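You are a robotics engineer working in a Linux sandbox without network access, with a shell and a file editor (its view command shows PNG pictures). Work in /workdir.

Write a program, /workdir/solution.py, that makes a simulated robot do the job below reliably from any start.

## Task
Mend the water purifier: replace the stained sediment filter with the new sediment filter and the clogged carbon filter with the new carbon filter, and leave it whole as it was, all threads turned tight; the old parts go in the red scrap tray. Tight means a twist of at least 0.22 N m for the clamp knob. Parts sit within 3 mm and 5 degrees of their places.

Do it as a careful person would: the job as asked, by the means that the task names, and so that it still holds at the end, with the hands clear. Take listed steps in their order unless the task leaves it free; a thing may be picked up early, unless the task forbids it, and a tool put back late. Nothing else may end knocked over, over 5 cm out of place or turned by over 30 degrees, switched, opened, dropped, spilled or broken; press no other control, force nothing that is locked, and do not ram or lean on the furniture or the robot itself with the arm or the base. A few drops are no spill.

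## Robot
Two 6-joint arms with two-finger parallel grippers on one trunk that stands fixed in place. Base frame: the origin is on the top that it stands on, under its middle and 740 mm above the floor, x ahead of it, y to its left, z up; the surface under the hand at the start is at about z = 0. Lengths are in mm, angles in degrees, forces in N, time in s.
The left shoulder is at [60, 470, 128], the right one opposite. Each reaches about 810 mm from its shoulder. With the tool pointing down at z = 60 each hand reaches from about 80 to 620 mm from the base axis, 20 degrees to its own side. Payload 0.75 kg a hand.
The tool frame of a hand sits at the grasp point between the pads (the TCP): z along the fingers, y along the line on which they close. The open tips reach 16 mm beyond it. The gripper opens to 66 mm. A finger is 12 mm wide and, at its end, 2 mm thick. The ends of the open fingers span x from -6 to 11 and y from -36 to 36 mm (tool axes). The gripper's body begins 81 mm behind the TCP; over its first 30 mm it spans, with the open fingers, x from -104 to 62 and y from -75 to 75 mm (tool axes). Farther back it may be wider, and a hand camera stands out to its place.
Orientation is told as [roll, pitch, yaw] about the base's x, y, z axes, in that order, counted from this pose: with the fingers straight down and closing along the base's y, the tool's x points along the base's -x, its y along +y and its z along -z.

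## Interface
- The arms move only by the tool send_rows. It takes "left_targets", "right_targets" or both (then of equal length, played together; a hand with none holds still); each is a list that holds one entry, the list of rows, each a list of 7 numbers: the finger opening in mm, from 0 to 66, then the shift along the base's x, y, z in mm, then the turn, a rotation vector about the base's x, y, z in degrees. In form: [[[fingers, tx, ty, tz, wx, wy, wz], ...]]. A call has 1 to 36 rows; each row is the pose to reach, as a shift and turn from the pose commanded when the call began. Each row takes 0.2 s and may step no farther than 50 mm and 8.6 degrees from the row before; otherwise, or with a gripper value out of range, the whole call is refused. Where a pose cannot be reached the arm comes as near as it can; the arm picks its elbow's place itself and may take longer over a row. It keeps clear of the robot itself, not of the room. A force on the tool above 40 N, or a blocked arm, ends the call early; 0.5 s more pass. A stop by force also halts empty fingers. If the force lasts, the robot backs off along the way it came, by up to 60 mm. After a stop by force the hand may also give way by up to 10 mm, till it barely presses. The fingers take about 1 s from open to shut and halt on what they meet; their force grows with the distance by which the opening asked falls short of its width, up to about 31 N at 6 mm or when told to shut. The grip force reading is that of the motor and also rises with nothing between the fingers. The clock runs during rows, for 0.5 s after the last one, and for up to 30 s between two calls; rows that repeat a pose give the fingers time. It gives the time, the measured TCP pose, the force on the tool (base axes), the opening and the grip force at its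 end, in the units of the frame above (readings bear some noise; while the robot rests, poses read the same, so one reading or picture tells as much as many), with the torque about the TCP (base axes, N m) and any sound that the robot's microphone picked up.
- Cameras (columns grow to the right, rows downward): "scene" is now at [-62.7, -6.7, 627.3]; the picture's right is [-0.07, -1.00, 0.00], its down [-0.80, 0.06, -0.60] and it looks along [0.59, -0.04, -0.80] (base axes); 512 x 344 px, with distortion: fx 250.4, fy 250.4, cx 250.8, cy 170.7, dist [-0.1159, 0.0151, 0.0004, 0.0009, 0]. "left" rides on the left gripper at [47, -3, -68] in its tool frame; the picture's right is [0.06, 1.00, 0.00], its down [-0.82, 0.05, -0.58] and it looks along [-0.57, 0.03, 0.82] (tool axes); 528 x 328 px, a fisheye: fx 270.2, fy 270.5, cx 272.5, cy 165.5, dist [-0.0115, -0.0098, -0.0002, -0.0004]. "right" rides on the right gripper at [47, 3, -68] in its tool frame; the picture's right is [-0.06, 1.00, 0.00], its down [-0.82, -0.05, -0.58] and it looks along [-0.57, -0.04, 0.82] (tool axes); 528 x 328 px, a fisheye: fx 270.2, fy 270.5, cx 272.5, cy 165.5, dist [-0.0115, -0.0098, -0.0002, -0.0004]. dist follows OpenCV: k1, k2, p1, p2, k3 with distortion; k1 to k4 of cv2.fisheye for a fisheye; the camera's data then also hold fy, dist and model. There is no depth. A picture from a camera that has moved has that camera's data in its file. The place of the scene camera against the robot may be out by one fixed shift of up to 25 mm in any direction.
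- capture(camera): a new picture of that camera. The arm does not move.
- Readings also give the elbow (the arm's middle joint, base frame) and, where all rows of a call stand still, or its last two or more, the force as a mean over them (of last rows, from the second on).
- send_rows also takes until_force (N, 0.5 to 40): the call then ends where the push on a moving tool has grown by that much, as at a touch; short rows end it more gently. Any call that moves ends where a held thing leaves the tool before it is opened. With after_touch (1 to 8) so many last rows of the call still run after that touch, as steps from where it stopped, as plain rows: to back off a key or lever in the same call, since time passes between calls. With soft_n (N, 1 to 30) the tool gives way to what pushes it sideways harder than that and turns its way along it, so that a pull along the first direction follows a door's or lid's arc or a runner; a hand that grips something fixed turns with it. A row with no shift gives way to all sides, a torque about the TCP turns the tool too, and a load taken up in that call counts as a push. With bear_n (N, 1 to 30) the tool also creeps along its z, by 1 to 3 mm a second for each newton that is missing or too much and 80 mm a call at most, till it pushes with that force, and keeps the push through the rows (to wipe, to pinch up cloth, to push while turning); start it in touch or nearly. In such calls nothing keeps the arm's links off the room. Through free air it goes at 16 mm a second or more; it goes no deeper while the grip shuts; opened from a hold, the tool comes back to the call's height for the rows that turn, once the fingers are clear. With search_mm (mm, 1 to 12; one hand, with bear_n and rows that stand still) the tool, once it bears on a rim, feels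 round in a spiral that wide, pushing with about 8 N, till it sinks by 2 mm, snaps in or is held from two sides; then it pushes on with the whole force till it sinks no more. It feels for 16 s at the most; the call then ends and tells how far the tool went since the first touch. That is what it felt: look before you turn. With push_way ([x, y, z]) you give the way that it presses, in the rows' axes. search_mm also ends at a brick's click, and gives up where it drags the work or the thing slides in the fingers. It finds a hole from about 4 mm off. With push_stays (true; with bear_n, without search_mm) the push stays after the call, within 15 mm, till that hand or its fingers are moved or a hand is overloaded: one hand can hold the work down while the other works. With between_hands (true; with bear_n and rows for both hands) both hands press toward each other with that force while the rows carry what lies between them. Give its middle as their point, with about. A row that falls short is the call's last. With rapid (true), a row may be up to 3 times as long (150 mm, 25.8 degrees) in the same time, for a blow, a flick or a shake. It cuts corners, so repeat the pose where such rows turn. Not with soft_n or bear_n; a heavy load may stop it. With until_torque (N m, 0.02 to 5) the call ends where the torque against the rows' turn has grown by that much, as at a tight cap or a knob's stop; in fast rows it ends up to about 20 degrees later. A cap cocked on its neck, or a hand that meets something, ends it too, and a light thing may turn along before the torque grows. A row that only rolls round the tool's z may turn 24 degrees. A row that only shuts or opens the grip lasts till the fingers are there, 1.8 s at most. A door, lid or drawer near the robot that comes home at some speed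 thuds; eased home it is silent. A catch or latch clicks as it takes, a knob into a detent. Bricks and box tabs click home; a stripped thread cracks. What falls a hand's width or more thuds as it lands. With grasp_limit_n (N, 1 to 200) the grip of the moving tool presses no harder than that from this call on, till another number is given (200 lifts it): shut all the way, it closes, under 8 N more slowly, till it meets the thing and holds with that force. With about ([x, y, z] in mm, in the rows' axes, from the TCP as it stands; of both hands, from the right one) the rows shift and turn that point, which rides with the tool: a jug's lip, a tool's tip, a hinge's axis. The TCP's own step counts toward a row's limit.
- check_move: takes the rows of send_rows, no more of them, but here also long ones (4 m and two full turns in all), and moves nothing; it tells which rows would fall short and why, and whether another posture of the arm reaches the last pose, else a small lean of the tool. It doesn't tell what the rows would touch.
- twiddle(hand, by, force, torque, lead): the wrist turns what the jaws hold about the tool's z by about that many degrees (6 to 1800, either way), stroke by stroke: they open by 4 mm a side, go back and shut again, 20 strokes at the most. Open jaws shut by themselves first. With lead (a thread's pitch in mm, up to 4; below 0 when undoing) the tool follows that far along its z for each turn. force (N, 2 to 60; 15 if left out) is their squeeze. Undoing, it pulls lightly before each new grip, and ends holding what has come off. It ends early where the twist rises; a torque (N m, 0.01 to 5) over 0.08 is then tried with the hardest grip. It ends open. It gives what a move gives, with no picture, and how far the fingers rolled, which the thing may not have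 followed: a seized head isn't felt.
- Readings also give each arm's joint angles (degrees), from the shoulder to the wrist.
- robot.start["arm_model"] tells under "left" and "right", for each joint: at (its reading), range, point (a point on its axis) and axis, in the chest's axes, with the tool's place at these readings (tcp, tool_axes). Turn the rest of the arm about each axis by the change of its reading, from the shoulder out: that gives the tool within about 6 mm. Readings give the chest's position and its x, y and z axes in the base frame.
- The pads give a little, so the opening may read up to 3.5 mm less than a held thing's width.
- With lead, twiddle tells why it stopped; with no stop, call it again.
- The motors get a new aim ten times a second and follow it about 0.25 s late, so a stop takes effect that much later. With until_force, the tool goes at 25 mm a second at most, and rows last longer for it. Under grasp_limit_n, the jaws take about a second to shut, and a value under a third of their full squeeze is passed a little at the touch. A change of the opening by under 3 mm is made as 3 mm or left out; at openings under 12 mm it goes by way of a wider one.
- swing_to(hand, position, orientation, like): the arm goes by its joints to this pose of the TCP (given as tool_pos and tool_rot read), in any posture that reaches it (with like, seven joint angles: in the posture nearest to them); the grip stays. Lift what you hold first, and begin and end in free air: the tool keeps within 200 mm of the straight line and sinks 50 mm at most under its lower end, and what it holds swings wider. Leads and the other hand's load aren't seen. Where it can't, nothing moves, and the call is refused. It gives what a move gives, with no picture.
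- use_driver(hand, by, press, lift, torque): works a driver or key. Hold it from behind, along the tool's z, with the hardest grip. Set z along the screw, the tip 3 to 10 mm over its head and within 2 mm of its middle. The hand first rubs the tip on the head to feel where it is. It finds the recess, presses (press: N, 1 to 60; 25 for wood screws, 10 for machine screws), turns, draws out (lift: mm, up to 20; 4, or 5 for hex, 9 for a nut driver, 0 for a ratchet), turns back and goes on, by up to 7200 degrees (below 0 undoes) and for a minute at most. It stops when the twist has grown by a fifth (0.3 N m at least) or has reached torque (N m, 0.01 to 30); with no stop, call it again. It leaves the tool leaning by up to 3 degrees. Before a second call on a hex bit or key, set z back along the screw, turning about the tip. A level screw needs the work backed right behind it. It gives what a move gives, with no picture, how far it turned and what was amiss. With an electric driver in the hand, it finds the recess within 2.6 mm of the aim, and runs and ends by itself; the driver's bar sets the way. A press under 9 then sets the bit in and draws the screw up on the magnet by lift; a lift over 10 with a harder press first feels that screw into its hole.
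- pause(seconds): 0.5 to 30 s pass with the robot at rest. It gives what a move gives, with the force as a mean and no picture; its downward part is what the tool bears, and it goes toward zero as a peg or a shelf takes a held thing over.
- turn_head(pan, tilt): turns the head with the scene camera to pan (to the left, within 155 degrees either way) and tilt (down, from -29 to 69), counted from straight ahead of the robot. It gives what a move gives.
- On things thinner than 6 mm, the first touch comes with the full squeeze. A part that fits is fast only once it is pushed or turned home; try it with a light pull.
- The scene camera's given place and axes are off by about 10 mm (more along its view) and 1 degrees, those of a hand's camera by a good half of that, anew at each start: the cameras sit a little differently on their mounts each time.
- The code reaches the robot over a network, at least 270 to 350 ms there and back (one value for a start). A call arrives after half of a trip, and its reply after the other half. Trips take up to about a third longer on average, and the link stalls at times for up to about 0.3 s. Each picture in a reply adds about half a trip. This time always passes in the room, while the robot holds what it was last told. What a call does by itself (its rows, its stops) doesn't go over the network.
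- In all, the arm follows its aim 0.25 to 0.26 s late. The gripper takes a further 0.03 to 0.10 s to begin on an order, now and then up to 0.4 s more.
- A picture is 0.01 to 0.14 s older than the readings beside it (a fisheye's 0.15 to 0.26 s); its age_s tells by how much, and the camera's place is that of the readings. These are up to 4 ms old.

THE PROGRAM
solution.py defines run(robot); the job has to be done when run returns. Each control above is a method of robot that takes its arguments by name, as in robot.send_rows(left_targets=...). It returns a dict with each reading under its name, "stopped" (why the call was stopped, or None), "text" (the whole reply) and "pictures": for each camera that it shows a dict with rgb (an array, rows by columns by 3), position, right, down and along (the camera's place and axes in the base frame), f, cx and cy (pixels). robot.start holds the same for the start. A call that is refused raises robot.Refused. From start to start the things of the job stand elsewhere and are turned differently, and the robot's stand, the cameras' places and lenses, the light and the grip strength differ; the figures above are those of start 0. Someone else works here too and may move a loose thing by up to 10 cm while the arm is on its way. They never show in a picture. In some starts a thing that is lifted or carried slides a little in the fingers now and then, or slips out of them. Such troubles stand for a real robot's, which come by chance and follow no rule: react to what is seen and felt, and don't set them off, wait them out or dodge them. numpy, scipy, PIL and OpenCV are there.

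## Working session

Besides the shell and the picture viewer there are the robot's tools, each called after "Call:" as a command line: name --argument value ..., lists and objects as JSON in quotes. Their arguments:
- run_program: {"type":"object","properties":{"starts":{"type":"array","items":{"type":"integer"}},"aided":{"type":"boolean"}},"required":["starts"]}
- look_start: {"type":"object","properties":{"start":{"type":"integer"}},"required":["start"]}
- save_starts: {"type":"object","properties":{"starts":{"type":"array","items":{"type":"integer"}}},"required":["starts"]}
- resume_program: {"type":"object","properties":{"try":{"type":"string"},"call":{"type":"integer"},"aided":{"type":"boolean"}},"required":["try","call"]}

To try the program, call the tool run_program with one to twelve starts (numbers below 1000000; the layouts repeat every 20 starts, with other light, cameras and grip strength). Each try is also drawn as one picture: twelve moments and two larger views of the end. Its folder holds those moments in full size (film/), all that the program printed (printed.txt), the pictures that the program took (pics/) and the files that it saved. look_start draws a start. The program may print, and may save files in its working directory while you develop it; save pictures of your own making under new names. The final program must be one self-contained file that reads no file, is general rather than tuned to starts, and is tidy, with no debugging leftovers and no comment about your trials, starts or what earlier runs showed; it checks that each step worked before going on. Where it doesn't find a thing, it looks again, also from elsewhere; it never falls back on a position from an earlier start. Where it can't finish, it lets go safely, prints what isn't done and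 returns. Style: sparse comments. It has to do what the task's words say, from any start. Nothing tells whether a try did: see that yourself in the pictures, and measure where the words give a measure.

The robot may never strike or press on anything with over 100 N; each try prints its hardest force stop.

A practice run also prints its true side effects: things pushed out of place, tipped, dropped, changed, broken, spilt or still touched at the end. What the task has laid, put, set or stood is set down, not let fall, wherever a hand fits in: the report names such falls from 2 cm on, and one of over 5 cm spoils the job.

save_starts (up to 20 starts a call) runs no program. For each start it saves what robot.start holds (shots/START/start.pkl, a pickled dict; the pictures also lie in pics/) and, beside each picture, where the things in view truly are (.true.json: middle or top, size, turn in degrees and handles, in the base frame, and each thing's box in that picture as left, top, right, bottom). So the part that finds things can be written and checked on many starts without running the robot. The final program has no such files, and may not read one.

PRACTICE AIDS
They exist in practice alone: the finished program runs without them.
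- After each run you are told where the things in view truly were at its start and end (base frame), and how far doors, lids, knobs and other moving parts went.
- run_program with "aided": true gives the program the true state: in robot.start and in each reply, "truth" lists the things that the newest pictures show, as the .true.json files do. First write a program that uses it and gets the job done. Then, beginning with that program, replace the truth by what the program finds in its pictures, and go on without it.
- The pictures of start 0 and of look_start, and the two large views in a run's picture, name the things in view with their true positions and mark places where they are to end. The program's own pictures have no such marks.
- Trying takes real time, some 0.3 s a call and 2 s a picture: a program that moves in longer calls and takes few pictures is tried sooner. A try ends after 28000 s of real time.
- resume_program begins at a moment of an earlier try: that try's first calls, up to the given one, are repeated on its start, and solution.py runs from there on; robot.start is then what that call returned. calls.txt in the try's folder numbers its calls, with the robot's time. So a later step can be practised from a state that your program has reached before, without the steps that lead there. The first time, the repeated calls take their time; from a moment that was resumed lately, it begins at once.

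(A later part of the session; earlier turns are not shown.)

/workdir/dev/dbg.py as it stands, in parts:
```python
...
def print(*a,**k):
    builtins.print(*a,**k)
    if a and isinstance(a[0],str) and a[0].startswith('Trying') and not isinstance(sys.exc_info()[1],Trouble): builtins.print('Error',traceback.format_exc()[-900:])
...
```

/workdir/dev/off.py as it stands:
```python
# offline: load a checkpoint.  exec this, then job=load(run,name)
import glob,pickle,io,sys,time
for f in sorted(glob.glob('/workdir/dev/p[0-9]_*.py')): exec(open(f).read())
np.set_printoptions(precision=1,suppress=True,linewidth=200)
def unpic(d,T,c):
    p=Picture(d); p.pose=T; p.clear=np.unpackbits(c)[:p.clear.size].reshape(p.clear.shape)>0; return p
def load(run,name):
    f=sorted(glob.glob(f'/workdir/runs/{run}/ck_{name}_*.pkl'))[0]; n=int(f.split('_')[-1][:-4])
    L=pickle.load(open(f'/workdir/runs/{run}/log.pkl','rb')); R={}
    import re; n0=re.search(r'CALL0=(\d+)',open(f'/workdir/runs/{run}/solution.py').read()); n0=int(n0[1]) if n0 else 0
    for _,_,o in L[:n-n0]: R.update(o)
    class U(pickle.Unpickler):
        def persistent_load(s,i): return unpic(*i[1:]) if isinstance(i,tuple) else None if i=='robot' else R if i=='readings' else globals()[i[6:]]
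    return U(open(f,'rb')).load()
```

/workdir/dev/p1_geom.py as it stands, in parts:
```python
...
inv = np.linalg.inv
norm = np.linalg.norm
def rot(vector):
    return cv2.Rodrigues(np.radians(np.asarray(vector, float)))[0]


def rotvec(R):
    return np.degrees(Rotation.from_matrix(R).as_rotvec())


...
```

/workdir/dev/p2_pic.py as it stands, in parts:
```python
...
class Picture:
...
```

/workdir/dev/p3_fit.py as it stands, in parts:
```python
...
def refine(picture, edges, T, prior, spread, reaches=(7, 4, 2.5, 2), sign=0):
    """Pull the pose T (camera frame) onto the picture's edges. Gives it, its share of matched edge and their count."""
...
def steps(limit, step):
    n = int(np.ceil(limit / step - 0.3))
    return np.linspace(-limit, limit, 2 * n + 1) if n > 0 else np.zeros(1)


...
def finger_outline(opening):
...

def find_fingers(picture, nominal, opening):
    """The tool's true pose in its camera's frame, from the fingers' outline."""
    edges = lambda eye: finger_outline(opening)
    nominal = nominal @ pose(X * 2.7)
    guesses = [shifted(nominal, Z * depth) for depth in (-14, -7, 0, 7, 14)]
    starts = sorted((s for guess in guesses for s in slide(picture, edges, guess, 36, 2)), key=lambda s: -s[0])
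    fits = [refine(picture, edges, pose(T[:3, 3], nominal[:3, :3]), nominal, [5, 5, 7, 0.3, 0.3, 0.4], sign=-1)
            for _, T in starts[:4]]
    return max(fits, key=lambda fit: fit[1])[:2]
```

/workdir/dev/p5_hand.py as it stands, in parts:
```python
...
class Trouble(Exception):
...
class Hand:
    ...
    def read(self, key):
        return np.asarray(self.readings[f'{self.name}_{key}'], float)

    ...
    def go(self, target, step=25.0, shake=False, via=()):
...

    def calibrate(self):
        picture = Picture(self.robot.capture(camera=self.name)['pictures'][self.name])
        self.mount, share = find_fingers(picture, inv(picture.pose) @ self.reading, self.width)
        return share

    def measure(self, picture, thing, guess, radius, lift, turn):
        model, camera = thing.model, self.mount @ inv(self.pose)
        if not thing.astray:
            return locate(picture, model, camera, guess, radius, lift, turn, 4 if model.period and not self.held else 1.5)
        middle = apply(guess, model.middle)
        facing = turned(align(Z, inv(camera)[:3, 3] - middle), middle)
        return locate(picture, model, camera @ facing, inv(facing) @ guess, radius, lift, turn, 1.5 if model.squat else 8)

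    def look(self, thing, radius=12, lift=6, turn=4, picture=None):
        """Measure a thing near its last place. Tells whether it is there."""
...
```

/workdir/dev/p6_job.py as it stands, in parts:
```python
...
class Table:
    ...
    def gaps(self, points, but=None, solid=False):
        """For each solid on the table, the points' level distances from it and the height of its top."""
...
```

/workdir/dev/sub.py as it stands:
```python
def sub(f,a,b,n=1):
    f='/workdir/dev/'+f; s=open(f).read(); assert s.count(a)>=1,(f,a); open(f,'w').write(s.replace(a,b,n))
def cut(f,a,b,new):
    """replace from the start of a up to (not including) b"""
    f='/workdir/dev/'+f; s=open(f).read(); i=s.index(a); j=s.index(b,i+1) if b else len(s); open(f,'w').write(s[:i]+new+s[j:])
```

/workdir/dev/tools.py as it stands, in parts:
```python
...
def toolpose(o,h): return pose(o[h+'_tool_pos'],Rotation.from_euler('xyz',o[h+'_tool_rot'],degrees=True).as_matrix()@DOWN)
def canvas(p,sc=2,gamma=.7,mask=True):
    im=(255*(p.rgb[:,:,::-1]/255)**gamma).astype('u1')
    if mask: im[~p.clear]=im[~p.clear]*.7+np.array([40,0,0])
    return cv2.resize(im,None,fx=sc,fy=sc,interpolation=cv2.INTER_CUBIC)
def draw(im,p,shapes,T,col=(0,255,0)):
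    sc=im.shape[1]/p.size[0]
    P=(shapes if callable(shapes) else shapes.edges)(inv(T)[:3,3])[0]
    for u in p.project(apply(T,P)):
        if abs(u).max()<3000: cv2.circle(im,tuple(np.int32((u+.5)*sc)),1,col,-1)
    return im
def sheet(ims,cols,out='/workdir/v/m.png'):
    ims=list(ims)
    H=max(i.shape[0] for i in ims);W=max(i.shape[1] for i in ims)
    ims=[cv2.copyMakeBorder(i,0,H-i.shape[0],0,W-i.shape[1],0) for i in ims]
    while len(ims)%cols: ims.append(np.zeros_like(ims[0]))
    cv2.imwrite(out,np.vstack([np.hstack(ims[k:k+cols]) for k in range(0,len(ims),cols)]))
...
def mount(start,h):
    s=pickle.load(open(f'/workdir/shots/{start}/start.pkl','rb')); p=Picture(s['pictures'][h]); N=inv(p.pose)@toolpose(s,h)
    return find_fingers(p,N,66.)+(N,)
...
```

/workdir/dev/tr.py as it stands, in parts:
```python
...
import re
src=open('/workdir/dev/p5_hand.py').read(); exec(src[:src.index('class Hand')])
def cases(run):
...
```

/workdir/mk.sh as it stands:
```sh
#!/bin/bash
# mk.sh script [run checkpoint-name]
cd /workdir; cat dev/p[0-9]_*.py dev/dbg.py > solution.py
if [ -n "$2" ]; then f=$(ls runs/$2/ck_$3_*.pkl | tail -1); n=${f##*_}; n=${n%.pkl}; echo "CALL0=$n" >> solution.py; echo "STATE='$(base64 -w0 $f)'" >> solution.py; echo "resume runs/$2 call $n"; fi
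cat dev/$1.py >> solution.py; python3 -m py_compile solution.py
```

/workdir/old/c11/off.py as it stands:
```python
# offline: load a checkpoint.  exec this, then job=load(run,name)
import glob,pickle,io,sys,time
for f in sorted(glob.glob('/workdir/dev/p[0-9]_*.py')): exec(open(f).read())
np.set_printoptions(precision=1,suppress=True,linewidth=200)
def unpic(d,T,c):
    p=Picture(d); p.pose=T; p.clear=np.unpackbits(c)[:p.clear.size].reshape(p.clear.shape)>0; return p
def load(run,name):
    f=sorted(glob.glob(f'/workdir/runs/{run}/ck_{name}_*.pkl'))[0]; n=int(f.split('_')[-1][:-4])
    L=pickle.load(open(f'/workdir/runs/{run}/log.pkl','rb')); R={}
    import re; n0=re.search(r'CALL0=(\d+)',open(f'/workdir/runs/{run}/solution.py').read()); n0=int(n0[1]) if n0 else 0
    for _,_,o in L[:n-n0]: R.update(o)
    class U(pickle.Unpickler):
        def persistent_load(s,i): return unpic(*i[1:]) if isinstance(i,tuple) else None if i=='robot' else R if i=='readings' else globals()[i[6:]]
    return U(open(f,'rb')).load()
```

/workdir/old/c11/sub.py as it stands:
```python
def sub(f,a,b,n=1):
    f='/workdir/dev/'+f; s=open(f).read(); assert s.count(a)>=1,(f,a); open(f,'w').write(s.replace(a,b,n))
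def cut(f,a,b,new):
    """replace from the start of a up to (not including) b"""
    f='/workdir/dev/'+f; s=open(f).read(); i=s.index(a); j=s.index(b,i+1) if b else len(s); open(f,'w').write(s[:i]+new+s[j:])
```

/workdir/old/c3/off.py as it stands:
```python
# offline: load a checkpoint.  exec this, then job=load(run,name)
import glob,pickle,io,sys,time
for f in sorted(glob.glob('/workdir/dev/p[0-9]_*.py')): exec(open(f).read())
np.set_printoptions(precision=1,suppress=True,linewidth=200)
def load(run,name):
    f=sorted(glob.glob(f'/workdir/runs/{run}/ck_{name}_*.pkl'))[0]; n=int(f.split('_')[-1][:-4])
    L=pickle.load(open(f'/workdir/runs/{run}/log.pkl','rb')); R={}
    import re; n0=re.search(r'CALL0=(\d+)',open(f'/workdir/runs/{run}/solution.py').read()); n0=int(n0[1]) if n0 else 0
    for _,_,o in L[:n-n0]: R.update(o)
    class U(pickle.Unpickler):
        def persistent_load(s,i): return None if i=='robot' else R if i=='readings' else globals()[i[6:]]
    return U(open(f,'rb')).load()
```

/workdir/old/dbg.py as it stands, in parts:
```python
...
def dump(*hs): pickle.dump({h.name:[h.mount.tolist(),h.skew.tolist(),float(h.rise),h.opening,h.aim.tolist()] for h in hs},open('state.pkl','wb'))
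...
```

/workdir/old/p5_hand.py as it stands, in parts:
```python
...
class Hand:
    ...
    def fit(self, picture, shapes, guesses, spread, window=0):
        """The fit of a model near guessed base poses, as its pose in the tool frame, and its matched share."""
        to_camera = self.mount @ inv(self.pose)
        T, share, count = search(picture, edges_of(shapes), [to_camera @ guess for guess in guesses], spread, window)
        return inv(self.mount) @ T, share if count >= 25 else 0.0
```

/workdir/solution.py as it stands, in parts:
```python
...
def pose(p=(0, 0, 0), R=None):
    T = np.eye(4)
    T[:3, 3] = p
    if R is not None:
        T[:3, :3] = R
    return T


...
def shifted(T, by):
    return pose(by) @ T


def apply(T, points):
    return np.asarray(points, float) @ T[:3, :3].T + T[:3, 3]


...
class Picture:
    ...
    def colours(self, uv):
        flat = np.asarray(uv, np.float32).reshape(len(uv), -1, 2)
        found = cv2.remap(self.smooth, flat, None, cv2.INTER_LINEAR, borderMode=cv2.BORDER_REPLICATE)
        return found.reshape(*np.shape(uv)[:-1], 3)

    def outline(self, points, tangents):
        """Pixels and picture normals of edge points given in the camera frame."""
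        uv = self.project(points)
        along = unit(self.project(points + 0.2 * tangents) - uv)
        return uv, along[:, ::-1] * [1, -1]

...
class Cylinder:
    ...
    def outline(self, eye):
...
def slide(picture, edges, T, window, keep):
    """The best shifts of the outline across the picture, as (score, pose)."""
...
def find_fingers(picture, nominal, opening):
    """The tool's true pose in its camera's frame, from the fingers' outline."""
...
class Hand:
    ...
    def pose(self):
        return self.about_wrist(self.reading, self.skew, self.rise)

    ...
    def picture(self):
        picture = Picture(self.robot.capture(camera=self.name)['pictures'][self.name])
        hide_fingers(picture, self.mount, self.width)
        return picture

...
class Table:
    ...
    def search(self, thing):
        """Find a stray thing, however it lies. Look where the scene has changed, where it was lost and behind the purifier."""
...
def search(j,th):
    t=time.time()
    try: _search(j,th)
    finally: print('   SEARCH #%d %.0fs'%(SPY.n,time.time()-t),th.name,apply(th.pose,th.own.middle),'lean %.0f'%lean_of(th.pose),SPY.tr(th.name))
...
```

View /workdir/v/m.png

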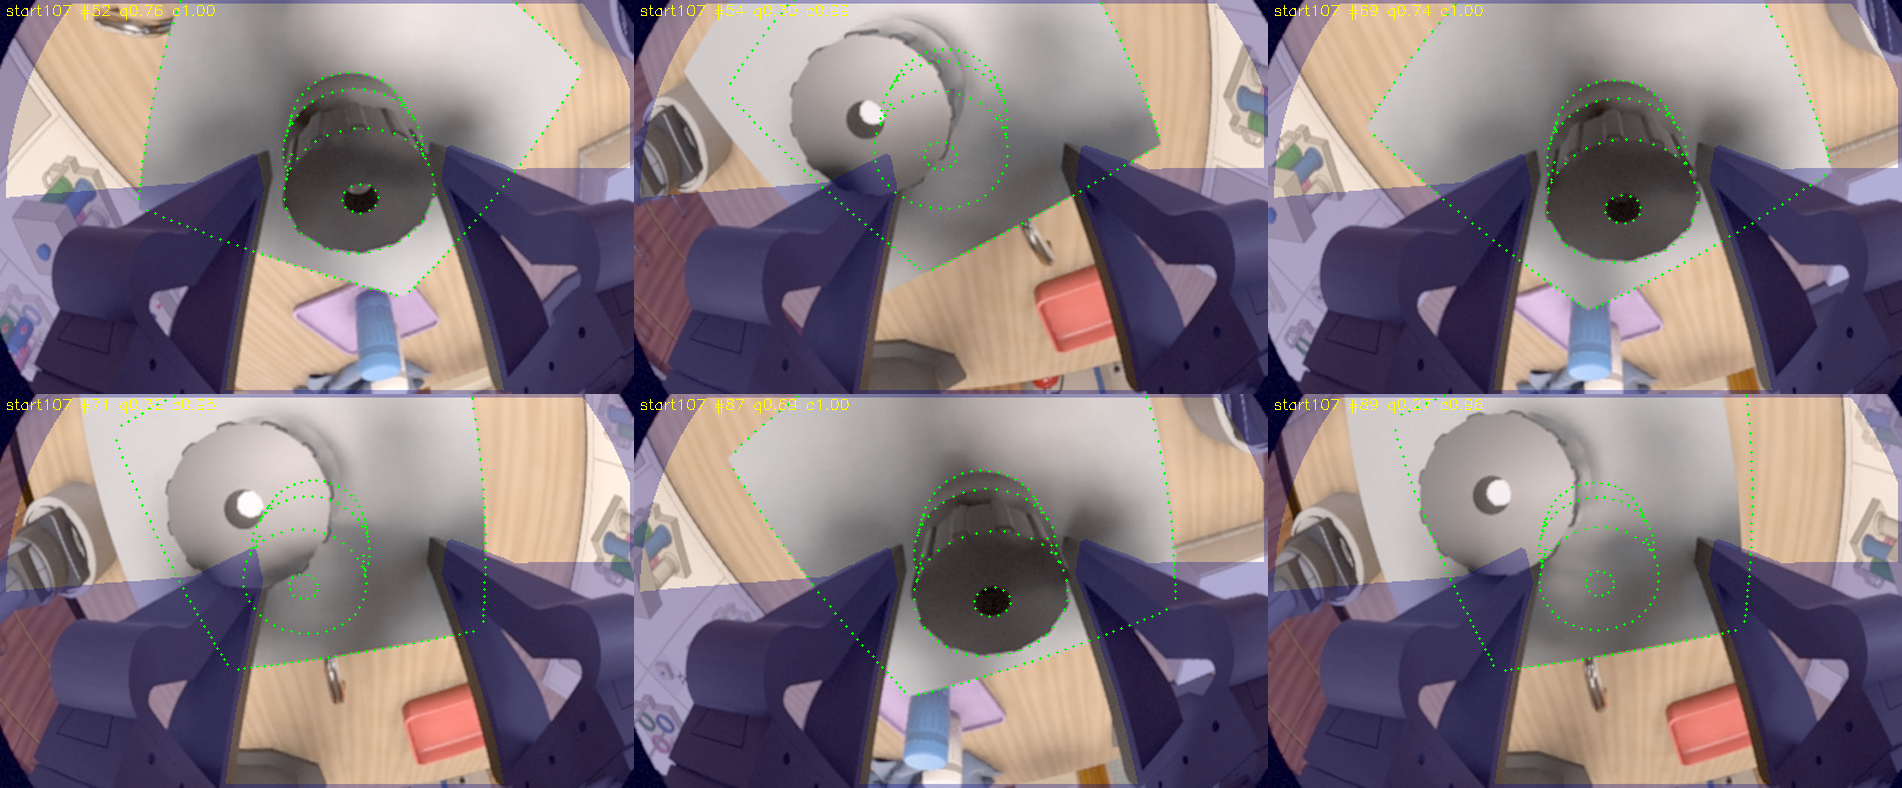

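```bash
cd /workdir; ls runs/079_start107/pics | head -12; cat > /tmp/a3.py <<'E'
exec(open('/workdir/dev/off.py').read())
def loadn(f):
    class U(pickle.Unpickler):
        def persistent_load(s,i): return unpic(*i[1:]) if isinstance(i,tuple) else None if i=='robot' else {} if i=='readings' else globals()[i[6:]]
    return U(open(f,'rb')).load()
for f in sorted(glob.glob('/workdir/runs/07[59]_*/ck_s0_*.pkl')):
    j=loadn(f); print(f[14:26],*(f'{h.name} {inv(h.mount)[:3,3]} rise {h.rise:.1f}' for h in j.hands.values()))
E
python3 /tmp/a3.py
```

```text
000_left.json
000_left.png
000_right.json
000_right.png
000_scene.json
000_scene.png
004_left.json
004_left.png
005_right.json
005_right.png
006_scene.json
006_scene.png
075_start76/ left [ 54.2  -3.  -80.5] rise 0.5 right [ 48.6  -8.  -77. ] rise 0.0
075_start85/ left [ 50.8  -4.5 -75.3] rise 0.4 right [ 47.4   5.5 -69.9] rise 0.0
075_start86/ left [ 49.5  -1.  -71. ] rise 2.8 right [ 53.9   2.3 -70.4] rise 0.0
075_start87/ left [ 37.6  -6.6 -63.8] rise 0.0 right [ 47.3   2.4 -71. ] rise 3.1
075_start88/ left [ 49.9  -3.7 -72. ] rise 1.7 right [ 35.8  -0.2 -52.7] rise 0.0
075_start89/ left [ 39.5  -3.6 -69. ] rise 0.0 right [ 38.3   9.4 -65.1] rise 3.4
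075_start90/ left [ 50.2  -3.1 -62.6] rise 0.0 right [ 47.3   3.5 -62.1] rise 5.0
079_start103 left [ 45.5  -5.2 -54.9] rise 0.6 right [ 45.1  -0.7 -71.1] rise 0.0
079_start104 left [ 45.2  -3.7 -67.2] rise 1.9 right [ 44.6   7.4 -67.8] rise 0.0
079_start105 left [ 47.3  -2.2 -69.7] rise 0.3 right [ 50.2   8.5 -68.1] rise 0.0
079_start106 left [ 44.8 -11.1 -66.6] rise 3.1 right [ 50.4   7.1 -71. ] rise 0.0
079_start107 left [ 44.4  -1.8 -69.6] rise 0.0 right [ 47.8  -4.8 -60.9] rise 20.1
079_start95/ left [ 54.7   0.5 -73.3] rise -0.5 right [ 48.1   2.1 -74.8] rise 0.0
079_start96/ left [ 47.8  -5.3 -65.9] rise 0.9 right [ 49.1   7.8 -67.4] rise 0.0
079_start97/ left [ 46.5  -6.1 -60.9] rise 0.0 right [ 45.5   3.3 -69.9] rise -0.3
079_start98/ left [ 50.8  -2.  -72.2] rise 3.1 right [ 47.8   7.  -59.9] rise 0.0
079_start99/ left [ 49.1  -1.6 -68.7] rise 0.0 right [ 44.4  -2.9 -66.1] rise 3.3
```

```bash
cd /workdir; cat runs/079_start107/pics/005_right.json; cat > /tmp/a4.py <<'E'
exec(open('/workdir/dev/tools.py').read())
def loadpic(f):
    d=json.load(open(f+'.json')); d['rgb']=cv2.imread(f+'.png')[...,::-1]; return d
def loadn(f):
    class U(pickle.Unpickler):
        def persistent_load(s,i): return None if isinstance(i,tuple) else None if i=='robot' else {} if i=='readings' else globals()[i[6:]]
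    return U(open(f,'rb')).load()
for f in sorted(glob.glob('/workdir/dev/p[5-9]_*.py')): exec(open(f).read())
ims=[]
for r,n in (('079_start107','005_right'),('079_start107','004_left'),('079_start99','005_right'),('079_start98','005_right')):
    j=loadn(glob.glob(f'/workdir/runs/{r}/ck_s0_*')[0]); h=j.hands[n[4:]]
    p=Picture(loadpic(f'/workdir/runs/{r}/pics/{n}'))
    ims.append(draw(canvas(p,1.8,.5,False),p,lambda e:finger_outline(66.),h.mount))
    print(refine(p,lambda e:finger_outline(66.),h.mount,h.mount,[.01]*6,(2,),-1)[1], rotvec(h.mount[:3,:3]))
sheet(ims,2)
E
python3 /tmp/a4.py
```

```text
{"position": [207.3, -412.8, 369.1], "right": [-0.2902, 0.957, -0.0002], "down": [0.7786, 0.2363, 0.5815], "along": [0.5565, 0.1686, -0.8136], "f": 270.2, "cx": 272.5, "cy": 165.5, "fy": 270.5, "dist": [-0.0115, -0.0098, -0.0002, -0.0004], "model": "fisheye", "age_s": 0.182}0.7406648342485197 [ 26.97  28.42 -89.94]
0.9787243551539259 [ 28.18  26.37 -83.3 ]
0.8774251677941567 [ 26.67  28.72 -90.14]
0.898135651020046 [ 26.95  28.68 -90.8 ]
```

View /workdir/v/m.png

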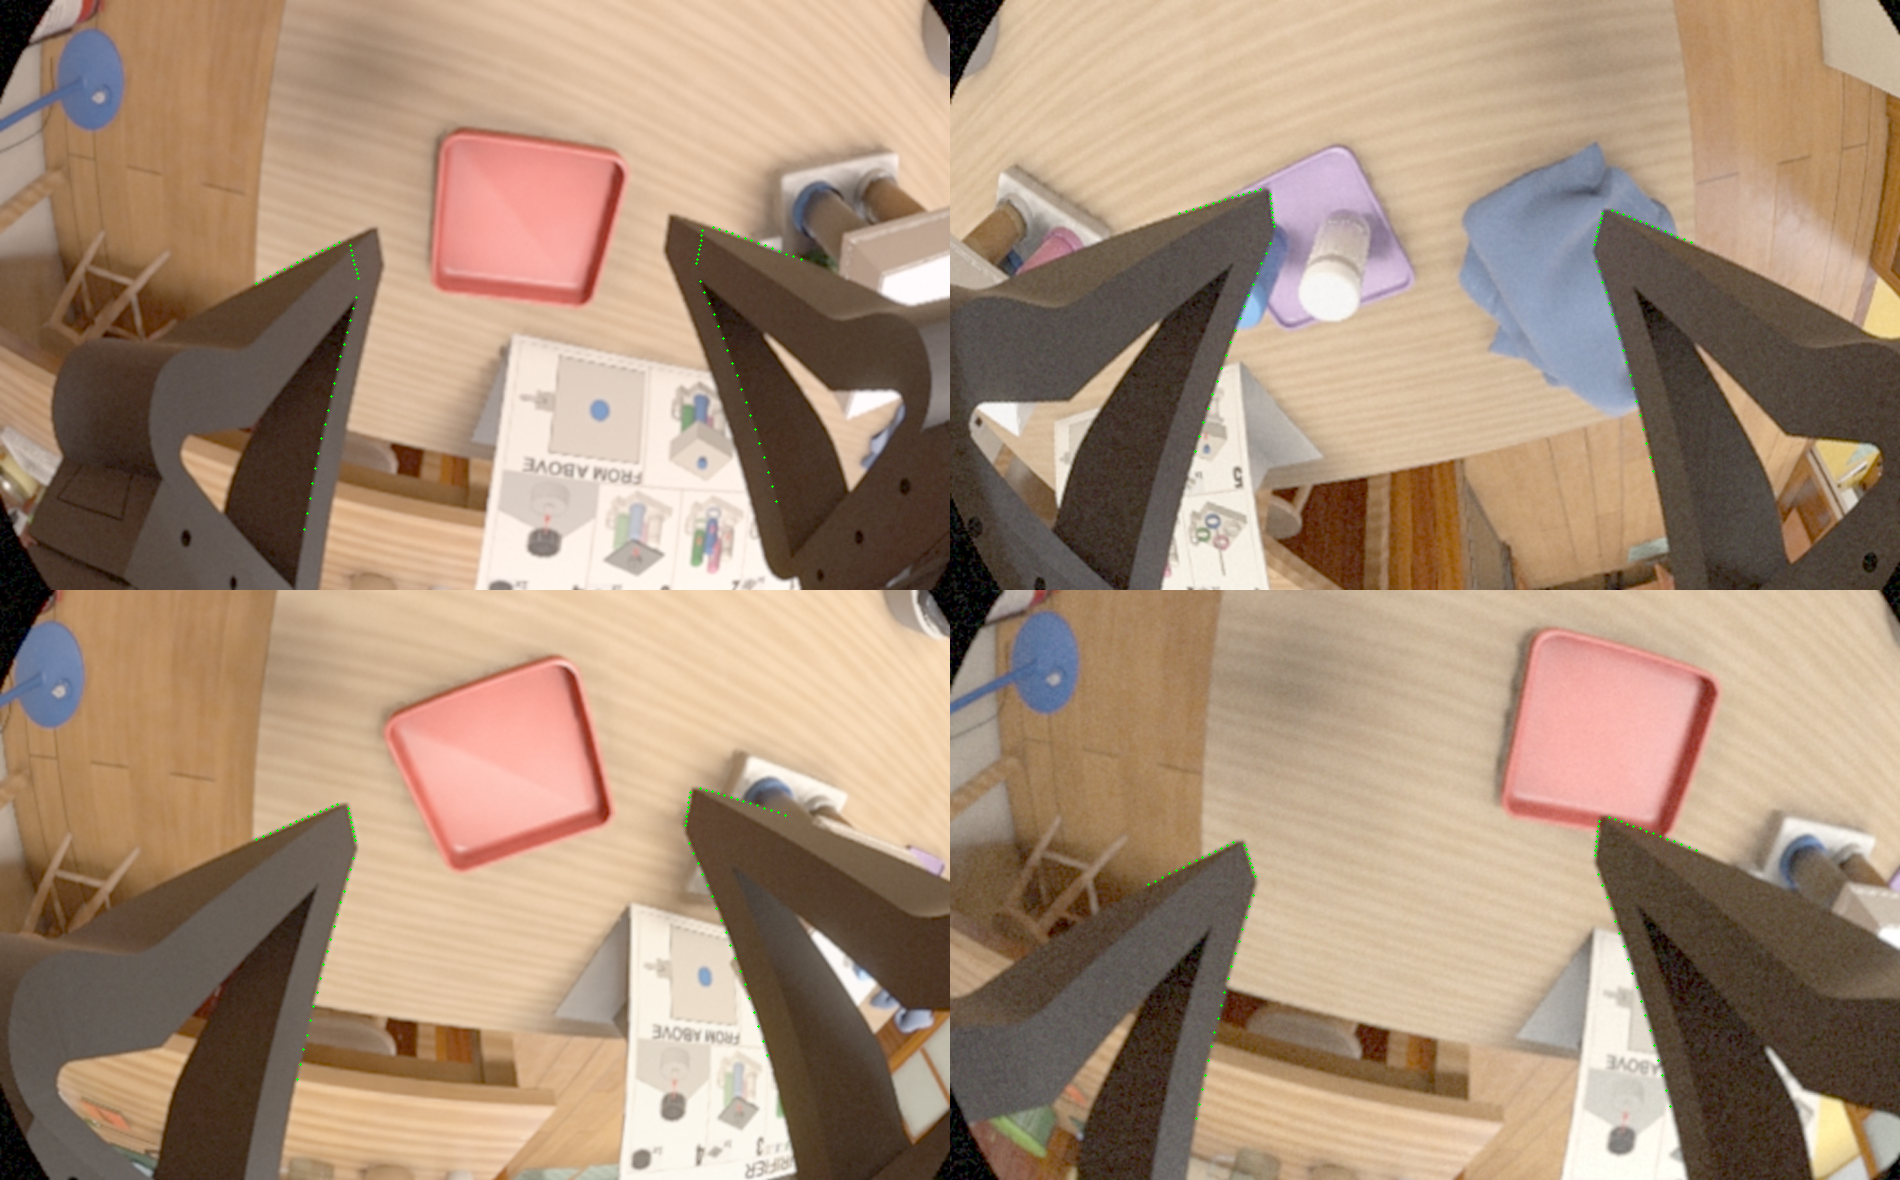

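```bash
cd /workdir; ls shots | tr '\n' ' '; ls runs | wc -l; ls runs/*/pics/000_right.png | wc -l; ls runs/*/pics/00[3-6]_right.png | wc -l; du -sh runs; df -h . | tail -1
```

```text
0 1 10 11 12 13 14 15 16 17 18 19 2 3 4 5 6 7 8 9 199
160
154
14G	runs
/dev/vda        252G   18G   64G  22% /
```

Call:
save_starts --starts '[200,201,202,203,204,205,206,207,208,209,210,211,212,213,214,215,216,217,218,219]'

```text
shots/200: start.pkl, pics/000_scene.true.json, pics/000_right.true.json, pics/000_left.true.json
shots/201: start.pkl, pics/000_scene.true.json, pics/000_right.true.json, pics/000_left.true.json
shots/202: start.pkl, pics/000_scene.true.json, pics/000_right.true.json, pics/000_left.true.json
shots/203: start.pkl, pics/000_scene.true.json, pics/000_right.true.json, pics/000_left.true.json
shots/204: start.pkl, pics/000_scene.true.json, pics/000_right.true.json, pics/000_left.true.json
shots/205: start.pkl, pics/000_scene.true.json, pics/000_right.true.json, pics/000_left.true.json
shots/206: start.pkl, pics/000_scene.true.json, pics/000_right.true.json, pics/000_left.true.json
shots/207: start.pkl, pics/000_scene.true.json, pics/000_right.true.json, pics/000_left.true.json
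shots/208: start.pkl, pics/000_scene.true.json, pics/000_right.true.json, pics/000_left.true.json
shots/209: start.pkl, pics/000_scene.true.json, pics/000_right.true.json, pics/000_left.true.json
shots/210: start.pkl, pics/000_scene.true.json, pics/000_right.true.json, pics/000_left.true.json
shots/211: start.pkl, pics/000_scene.true.json, pics/000_right.true.json, pics/000_left.true.json
shots/212: start.pkl, pics/000_scene.true.json, pics/000_right.true.json, pics/000_left.true.json
shots/213: start.pkl, pics/000_scene.true.json, pics/000_right.true.json, pics/000_left.true.json
shots/214: start.pkl, pics/000_scene.true.json, pics/000_right.true.json, pics/000_left.true.json
shots/215: start.pkl, pics/000_scene.true.json, pics/000_right.true.json, pics/000_left.true.json
shots/216: start.pkl, pics/000_scene.true.json, pics/000_right.true.json, pics/000_left.true.json
shots/217: start.pkl, pics/000_scene.true.json, pics/000_right.true.json, pics/000_left.true.json
shots/218: start.pkl, pics/000_scene.true.json, pics/000_right.true.json, pics/000_left.true.json
shots/219: start.pkl, pics/000_scene.true.json, pics/000_right.true.json, pics/000_left.true.json
```

```bash
cd /workdir; cat > dev/cal.py <<'E'
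exec(open('/workdir/dev/tools.py').read())
import re
def loadpic(f):
    d=json.load(open(f+'.json')); d['rgb']=cv2.imread(f+'.png')[...,::-1]; return d
def nominal(s,h):
    s=pickle.load(open(f'/workdir/shots/{s}/start.pkl','rb')); return inv(Picture(s['pictures'][h]).pose)@toolpose(s,h)
N={h:nominal(0,h) for h in ('left','right')}
cases={}
for f in sorted(glob.glob('/workdir/runs/*/pics/00[03-5]_[lr]*.png'))+sorted(glob.glob('/workdir/shots/*/pics/000_[lr]*.png')):
    run=f.split('/')[3]
    if 'runs' in f:
        if not os.path.exists(f'/workdir/runs/{run}/calls.txt') or 'CALL0=' in open(f'/workdir/runs/{run}/solution.py').read() or 'STATES=' in open(f'/workdir/runs/{run}/solution.py').read(): continue
        if int(run[:3])<20 and '/000_' not in f[-14:]: continue
    m=re.search(r'(\d+)$',run)
    if m: cases[int(m[1]),f.split('_')[-1][:-4],f.split('/')[-1][:3]=='000']=f[:-4]
E
cat > /tmp/a5.py <<'E'
exec(open('/workdir/dev/cal.py').read())
for s in (0,3,200,207): print([ (inv(nominal(s,h))[:3,3],rotvec(nominal(s,h)[:3,:3])) for h in N])
print(len(cases),len({k[0] for k in cases}))
def allfits(picture, nominal, opening):
    edges = lambda eye: finger_outline(opening)
    nominal = nominal @ pose(X * 2.7)
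    out=[]
    for depth in range(-28,36,7):
        for sc,T in slide(picture, edges, shifted(nominal, Z * depth), 44, 2):
            T,q,n=refine(picture, edges, pose(T[:3, 3], nominal[:3, :3]), nominal, [5, 5, 7, 0.3, 0.3, 0.4], sign=-1)
            P,t=edges(0); uv,nr=picture.outline(apply(T,P),t@T[:3,:3].T)
            a,b=(picture.colours(uv+k*nr).mean(-1) for k in (-3,3))
            out.append((depth,sc,q,np.mean(np.log((a+15)/(b+15))),np.mean(np.clip(np.log((a+15)/(b+15)),0,.7)),(T-nominal)[:3,3]))
    return out
R={}
t=time.time()
for k,f in sorted(cases.items()):
    p=Picture(loadpic(f)); T,q=find_fingers(p,N[k[1]],66.)
    R[k]=((T-N[k[1]]@pose(X*2.7))[:3,3],q,allfits(p,N[k[1]],66.))
print(time.time()-t)
pickle.dump(R,open('/tmp/cal.pkl','wb'))
E
python3 /tmp/a5.py
```

```text
[(array([ 46.31,  -3.2 , -68.71]), array([ 28.1 ,  26.48, -83.66])), (array([ 47.18,   3.33, -67.8 ]), array([ 26.85,  28.61, -90.25]))]
[(array([ 48.04,  -2.42, -68.86]), array([ 28.12,  26.38, -83.68])), (array([ 46.5 ,   2.24, -67.49]), array([ 26.87,  28.42, -90.2 ]))]
[(array([ 46.39,  -3.5 , -68.69]), array([ 28.08,  26.41, -83.58])), (array([ 47.02,   3.42, -67.78]), array([ 26.91,  28.56, -90.12]))]
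[(array([ 47.99,  -2.81, -68.67]), array([ 27.9 ,  26.33, -83.67])), (array([ 46.91,   2.38, -67.48]), array([ 26.82,  28.44, -90.25]))]
416 116
269.34504985809326
```

```bash
cd /workdir; cat > /tmp/a6.py <<'E'
import pickle,numpy as np
np.set_printoptions(precision=1,suppress=True,linewidth=200)
R=pickle.load(open('/tmp/cal.pkl','rb'))
D=[];gaps=[]
for k,(d,q,F) in R.items():
    b=max(F,key=lambda f:f[2]+f[4]); D.append(b[5])
    rest=[f for f in F if np.linalg.norm(f[5]-b[5])>5]; r=max(rest,key=lambda f:f[2]+f[4]) if rest else None
    rq=max(rest,key=lambda f:f[2])[2] if rest else 0
    if np.linalg.norm(d-b[5])>1.2 or q<.8 or b[2]-rq<.1: print(k,'old',d,'%.2f'%q,'| new',b[5],'q%.2f c%.2f cc%.2f'%b[2:5],'| next',r[5],'q%.2f c%.2f cc%.2f'%r[2:5],'rq %.2f'%rq)
    gaps.append((b[2],b[3],b[4],r[2],r[3],r[4]))
D=np.array(D); print(D.mean(0),D.std(0),D.min(0),D.max(0))
np.set_printoptions(precision=2); print(np.percentile(gaps,[0,1,10,50,90,99,100],axis=0))
E
python3 /tmp/a6.py
```

```text
(5, 'left', True) old [-2.5 -3.8 11.5] 0.89 | new [-2.5 -3.7 11.5] q0.89 c0.96 cc0.60 | next [-5.6 -0.6  1. ] q0.84 c0.88 cc0.60 rq 0.84
(93, 'left', True) old [-8.6 -0.1 -8. ] 0.66 | new [ -7.5   0.8 -10.5] q0.99 c1.08 cc0.67 | next [ -4.2   5.5 -21.2] q0.67 c0.64 cc0.46 rq 0.67
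(216, 'right', True) old [ 1.2 -1.2  2.1] 0.88 | new [ 1.2 -1.2  2.1] q0.88 c0.79 cc0.57 | next [  0.8   5.  -17.7] q0.79 c0.67 cc0.48 rq 0.79
[0.  1.7 2.3] [3.6 3.5 6.6] [-12.3  -6.3 -17.6] [11.6 10.5 15.9]
[[0.87 0.79 0.54 0.55 0.43 0.39]
 [0.88 0.91 0.56 0.6  0.49 0.4 ]
 [0.93 1.02 0.64 0.64 0.56 0.44]
 [0.97 1.13 0.68 0.77 0.69 0.49]
 [0.99 1.24 0.7  0.8  0.93 0.6 ]
 [0.99 1.3  0.7  0.83 1.08 0.62]
 [1.   1.35 0.7  0.85 1.15 0.62]]
```

```bash
cd /workdir; cat > /tmp/a6.py <<'E'
import pickle,numpy as np
np.set_printoptions(precision=1,suppress=True,linewidth=200)
R=pickle.load(open('/tmp/cal.pkl','rb'))
for k,(d,q,F) in R.items():
    if k[0]==107 and k[1]=='right' or k==(93,'left',True):
        print(k,d,q)
        for f in F: print('  ',f[0],'%.2f q%.2f %.2f %.2f'%f[1:5],f[5])
E
python3 /tmp/a6.py
```

```text
(93, 'left', True) [-8.6 -0.1 -8. ] 0.6636363144280526
   -28 2.03 q0.25 0.20 0.15 [-2.8 -4.3  1.2]
   -28 1.81 q0.55 0.56 0.36 [ -4.3   1.4 -17.4]
   -21 2.80 q0.67 0.64 0.46 [ -4.2   5.5 -21.2]
   -21 2.39 q0.99 1.08 0.67 [ -7.5   0.8 -10.5]
   -14 3.30 q0.66 0.69 0.45 [-8.6 -0.1 -8. ]
   -14 1.42 q0.46 0.28 0.27 [ -1.9   4.  -14.2]
   -7 3.54 q0.54 0.62 0.45 [-5.8 -0.6 -3.6]
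   -7 0.65 q0.44 0.24 0.23 [ 1.6  1.7 -3.6]
   0 2.48 q0.48 0.56 0.41 [-4.9 -1.5 -0.3]
   0 1.88 q0.66 0.68 0.45 [-8.6 -0.1 -8.1]
   7 1.97 q0.44 0.44 0.29 [-2.3 -3.8 10. ]
   7 1.85 q0.39 0.58 0.37 [-10.4  -0.3  -4.5]
   14 2.04 q0.44 0.44 0.29 [-2.2 -3.9 10.6]
   14 1.49 q0.38 0.53 0.34 [-12.2  -0.9  -0.9]
   21 1.95 q0.46 0.43 0.27 [-1.8 -0.6  8.6]
   21 0.98 q0.33 0.33 0.25 [ 5.8 16.8 14.7]
   28 1.79 q0.45 0.42 0.27 [-1.4 -0.7  9.8]
   28 1.08 q0.34 0.36 0.28 [ 6.7 17.7 16.3]
   35 1.76 q0.42 0.41 0.26 [-0.6 -0.9 12.4]
   35 1.59 q0.35 0.36 0.27 [ 7.  19.3 15.8]
(107, 'right', False) [ 8.3  0.9 15.7] 0.9898425323589134
   -28 1.39 q0.38 0.52 0.26 [ -5.    4.5 -20.2]
   -28 0.26 q0.26 0.11 0.12 [ -5.8   1.1 -27. ]
   -21 1.89 q0.29 0.47 0.28 [ -3.9   6.5 -19.4]
   -21 1.02 q0.27 0.16 0.17 [ 9.3  3.4 -6.7]
   -14 2.15 q0.42 0.63 0.36 [ 1.9  5.1 -4.1]
   -14 1.93 q0.31 0.13 0.18 [ 11.2   4.9 -14.5]
   -7 2.09 q0.44 0.66 0.35 [ 4.   7.  -1.1]
   -7 2.05 q0.41 0.66 0.36 [3.5 4.1 0.9]
   0 2.66 q0.67 1.11 0.61 [ 7.3  1.8 13. ]
   0 2.32 q0.74 0.64 0.45 [ 7.9  6.3 -3.8]
   7 4.25 q0.66 0.92 0.53 [5.5 2.7 7.3]
   7 2.62 q0.63 0.56 0.40 [10.4  2.6  5.4]
   14 5.23 q0.99 1.29 0.68 [ 8.3  0.9 15.7]
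   14 0.78 q0.28 0.53 0.28 [ 9.9 16.6  3. ]
   21 3.89 q0.99 1.29 0.68 [ 8.3  0.9 15.7]
   21 1.18 q0.46 0.45 0.32 [ 4.1  3.7 11.7]
   28 2.53 q0.99 1.29 0.68 [ 8.3  0.9 15.7]
   28 2.14 q0.67 1.11 0.61 [ 7.3  1.7 13. ]
   35 2.31 q0.65 0.92 0.53 [5.6 2.8 7.3]
   35 2.13 q0.53 0.93 0.60 [ 7.8  0.5 18.3]
(107, 'right', True) [ 8.4  0.8 15.8] 0.9514722397544592
   -28 1.46 q0.26 0.39 0.20 [-0.4  0.9 -5.2]
   -28 0.04 q0.20 0.18 0.16 [ 8.3 -0.3  0.7]
   -21 1.64 q0.44 0.51 0.30 [ -2.    7.5 -15.8]
   -21 1.07 q0.40 0.26 0.23 [7.7 0.7 1.8]
   -14 2.13 q0.41 0.58 0.33 [ 0.8  5.6 -7.4]
   -14 2.02 q0.44 0.66 0.37 [ 2.9  8.5 -5.2]
   -7 2.31 q0.44 0.64 0.38 [ 2.5  4.7 -2.2]
   -7 2.24 q0.44 0.63 0.37 [ 3.8  7.3 -1.9]
   0 2.72 q0.45 0.65 0.38 [3.7 3.9 1.7]
   0 2.38 q0.77 0.58 0.46 [ 7.9  6.3 -3.8]
   7 4.25 q0.69 0.88 0.53 [5.6 2.6 7.5]
   7 2.26 q0.95 1.05 0.66 [ 8.4  0.8 15.8]
   14 4.82 q0.95 1.05 0.66 [ 8.4  0.8 15.8]
   14 1.39 q0.33 0.59 0.32 [10.6 16.8  4.3]
   21 3.60 q0.95 1.05 0.66 [ 8.4  0.8 15.8]
   21 1.37 q0.54 0.59 0.46 [4.9 4.3 8. ]
   28 2.52 q0.95 1.05 0.66 [ 8.4  0.8 15.8]
   28 2.44 q0.95 1.05 0.66 [ 8.4  0.8 15.8]
   35 2.31 q0.68 0.88 0.53 [5.6 2.6 7.5]
   35 1.85 q0.95 1.05 0.66 [ 8.4  0.8 15.8]
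```

```bash
cd /workdir; cat > /tmp/e.py <<'E'
exec(open('/workdir/dev/sub.py').read())
sub('p3_fit.py',"for depth in (-14, -7, 0, 7, 14)]","for depth in steps(27, 3)]")
sub('p3_fit.py',"slide(picture, edges, guess, 36, 2)), key=lambda s: -s[0])","slide(picture, edges, guess, 64, 2)), key=lambda s: -s[0])")
sub('p3_fit.py',"""[5, 5, 7, 0.3, 0.3, 0.4], sign=-1)
            for _, T in starts[:4]]""","""[5, 5, 7, 0.3, 0.3, 0.4], sign=-1)
            for _, T in starts[:12]]""")
cut('p5_hand.py',"    def calibrate(self):","    def measure(",'''    def calibrate(self):
        """Find how the camera sits against the fingers; before another background, if they are hard to see."""
        fits = []
        for _ in range(4):
            picture = Picture(self.robot.capture(camera=self.name)['pictures'][self.name])
            fits.append(find_fingers(picture, inv(picture.pose) @ self.reading, self.width))
            self.mount, share = max(fits, key=lambda fit: fit[1])
            if share > 0.86:
                return
            self.go(self.pose @ pose(R=rot(Z * 20 * self.side)))
        if share < 0.75:
            raise Trouble(f'the {self.name} camera cannot make out its fingers')

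''')
E
python3 /tmp/e.py; cat > /tmp/a7.py <<'E'
exec(open('/workdir/dev/cal.py').read())
R=pickle.load(open('/tmp/cal.pkl','rb')); rng=np.random.default_rng(0); t=time.time(); Q=[]
for k,f in sorted(cases.items()):
    b=max(R[k][2],key=lambda f:f[2]+f[4])
    off=rng.normal(size=3)*[2.5,2.5,4]
    p=Picture(loadpic(f)); T,q=find_fingers(p,shifted(N[k[1]],off),66.); d=(T-N[k[1]]@pose(X*2.7))[:3,3]; Q.append(q)
    if norm(d-b[5])>.7 or q<.88: print(k,off,d,q,b[5],b[2])
print((time.time()-t)/len(cases),np.percentile(Q,[0,1,10,50]))
E
python3 /tmp/a7.py
```

```text
(4, 'right', True) [ 1.74 -2.96 -2.65] [1.25 3.55 2.73] 0.871344827424149 [1.25 3.55 2.73] 0.8705994740513028
(44, 'right', True) [ 2.03  0.91 -1.58] [-5.59  4.88 11.92] 0.8658974270917998 [-5.58  4.88 11.93] 0.8656834798039309
(76, 'right', True) [-4.54  4.35  5.08] [8.08 0.38 1.26] 0.8243141601635546 [11.58 -2.47  9.61] 0.9935816769573076
(83, 'right', False) [-0.19  1.17 -0.26] [-5.6   1.   -0.97] 0.870249171088642 [-5.6   0.99 -0.96] 0.8702584324381946
(84, 'right', True) [-0.13  3.01 -0.5 ] [0.28 7.74 1.26] 0.8774886187358149 [0.28 7.74 1.27] 0.8772724148168841
(216, 'right', True) [2.8  0.55 5.48] [ 1.21 -1.26  2.08] 0.876594305685955 [ 1.21 -1.25  2.07] 0.8769754822784945
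0.49017228128818363 [0.82 0.88 0.93 0.97]
```

```bash
cd /workdir; cat > /tmp/e.py <<'E'
exec(open('/workdir/dev/sub.py').read())
cut('p3_fit.py',"def find_fingers(",None,'''def find_fingers(picture, rough, opening):
    """The tool's true pose in its camera's frame, from the fingers' outline, and the share of it that matches."""
    edges = lambda eye: finger_outline(opening)
    best = rough, 0.0
    for _ in range(2):
        starts = [start for depth in steps(27, 3) for start in slide(picture, edges, shifted(best[0], Z * depth), 64, 2)]
        fits = [refine(picture, edges, pose(T[:3, 3], rough[:3, :3]), rough, [5, 5, 7, 0.3, 0.3, 0.4], sign=-1)[:2]
                for _, T in sorted(starts, key=lambda start: -start[0])[:12]]
        best = max(best, *fits, key=lambda fit: fit[1])
    return best


''')
E
python3 /tmp/e.py; tail -c 300 old/c10/p3_fit.py | cat -A | tail -4; head -3 dev/p4_parts.py; sed -i 's/T,q=find_fingers(p,shifted(N\[k\[1\]\],off),66.)/T,q=find_fingers(p,shifted(N[k[1]],off),66.)/' /tmp/a7.py; python3 /tmp/a7.py
```

```text
            for _, T in starts[:4]]$
    return max(fits, key=lambda fit: fit[1])[:2]$
$
$
# ---------------------------------------------------------------- the parts

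def circle(radius, z, n=8):
(4, 'right', True) [ 1.74 -2.96 -2.65] [1.25 3.55 2.73] 0.8714483909665761 [1.25 3.55 2.73] 0.8705994740513028
(24, 'right', True) [ 3.56  1.13 -1.5 ] [0.32 2.25 0.71] 0.871746448748928 [0.32 2.26 0.69] 0.8703546644391655
(44, 'right', True) [ 2.03  0.91 -1.58] [-5.58  4.88 11.93] 0.8658931567288001 [-5.58  4.88 11.93] 0.8656834798039309
(83, 'right', False) [-0.19  1.17 -0.26] [-5.6   0.99 -0.96] 0.8711240429140661 [-5.6   0.99 -0.96] 0.8702584324381946
(84, 'right', True) [-0.13  3.01 -0.5 ] [0.28 7.74 1.28] 0.8778389641565596 [0.28 7.74 1.27] 0.8772724148168841
(99, 'right', False) [-1.96 -0.24  4.62] [ 6.43  0.67 -1.63] 0.8794502400271161 [ 6.44  0.68 -1.66] 0.8786410622986895
(216, 'right', True) [2.8  0.55 5.48] [ 1.2  -1.25  2.08] 0.8773775314720925 [ 1.21 -1.25  2.07] 0.8769754822784945
0.7645631071466666 [0.87 0.88 0.93 0.97]
```

```bash
cd /workdir; ./mk.sh g6
```

```text
(no output)
```

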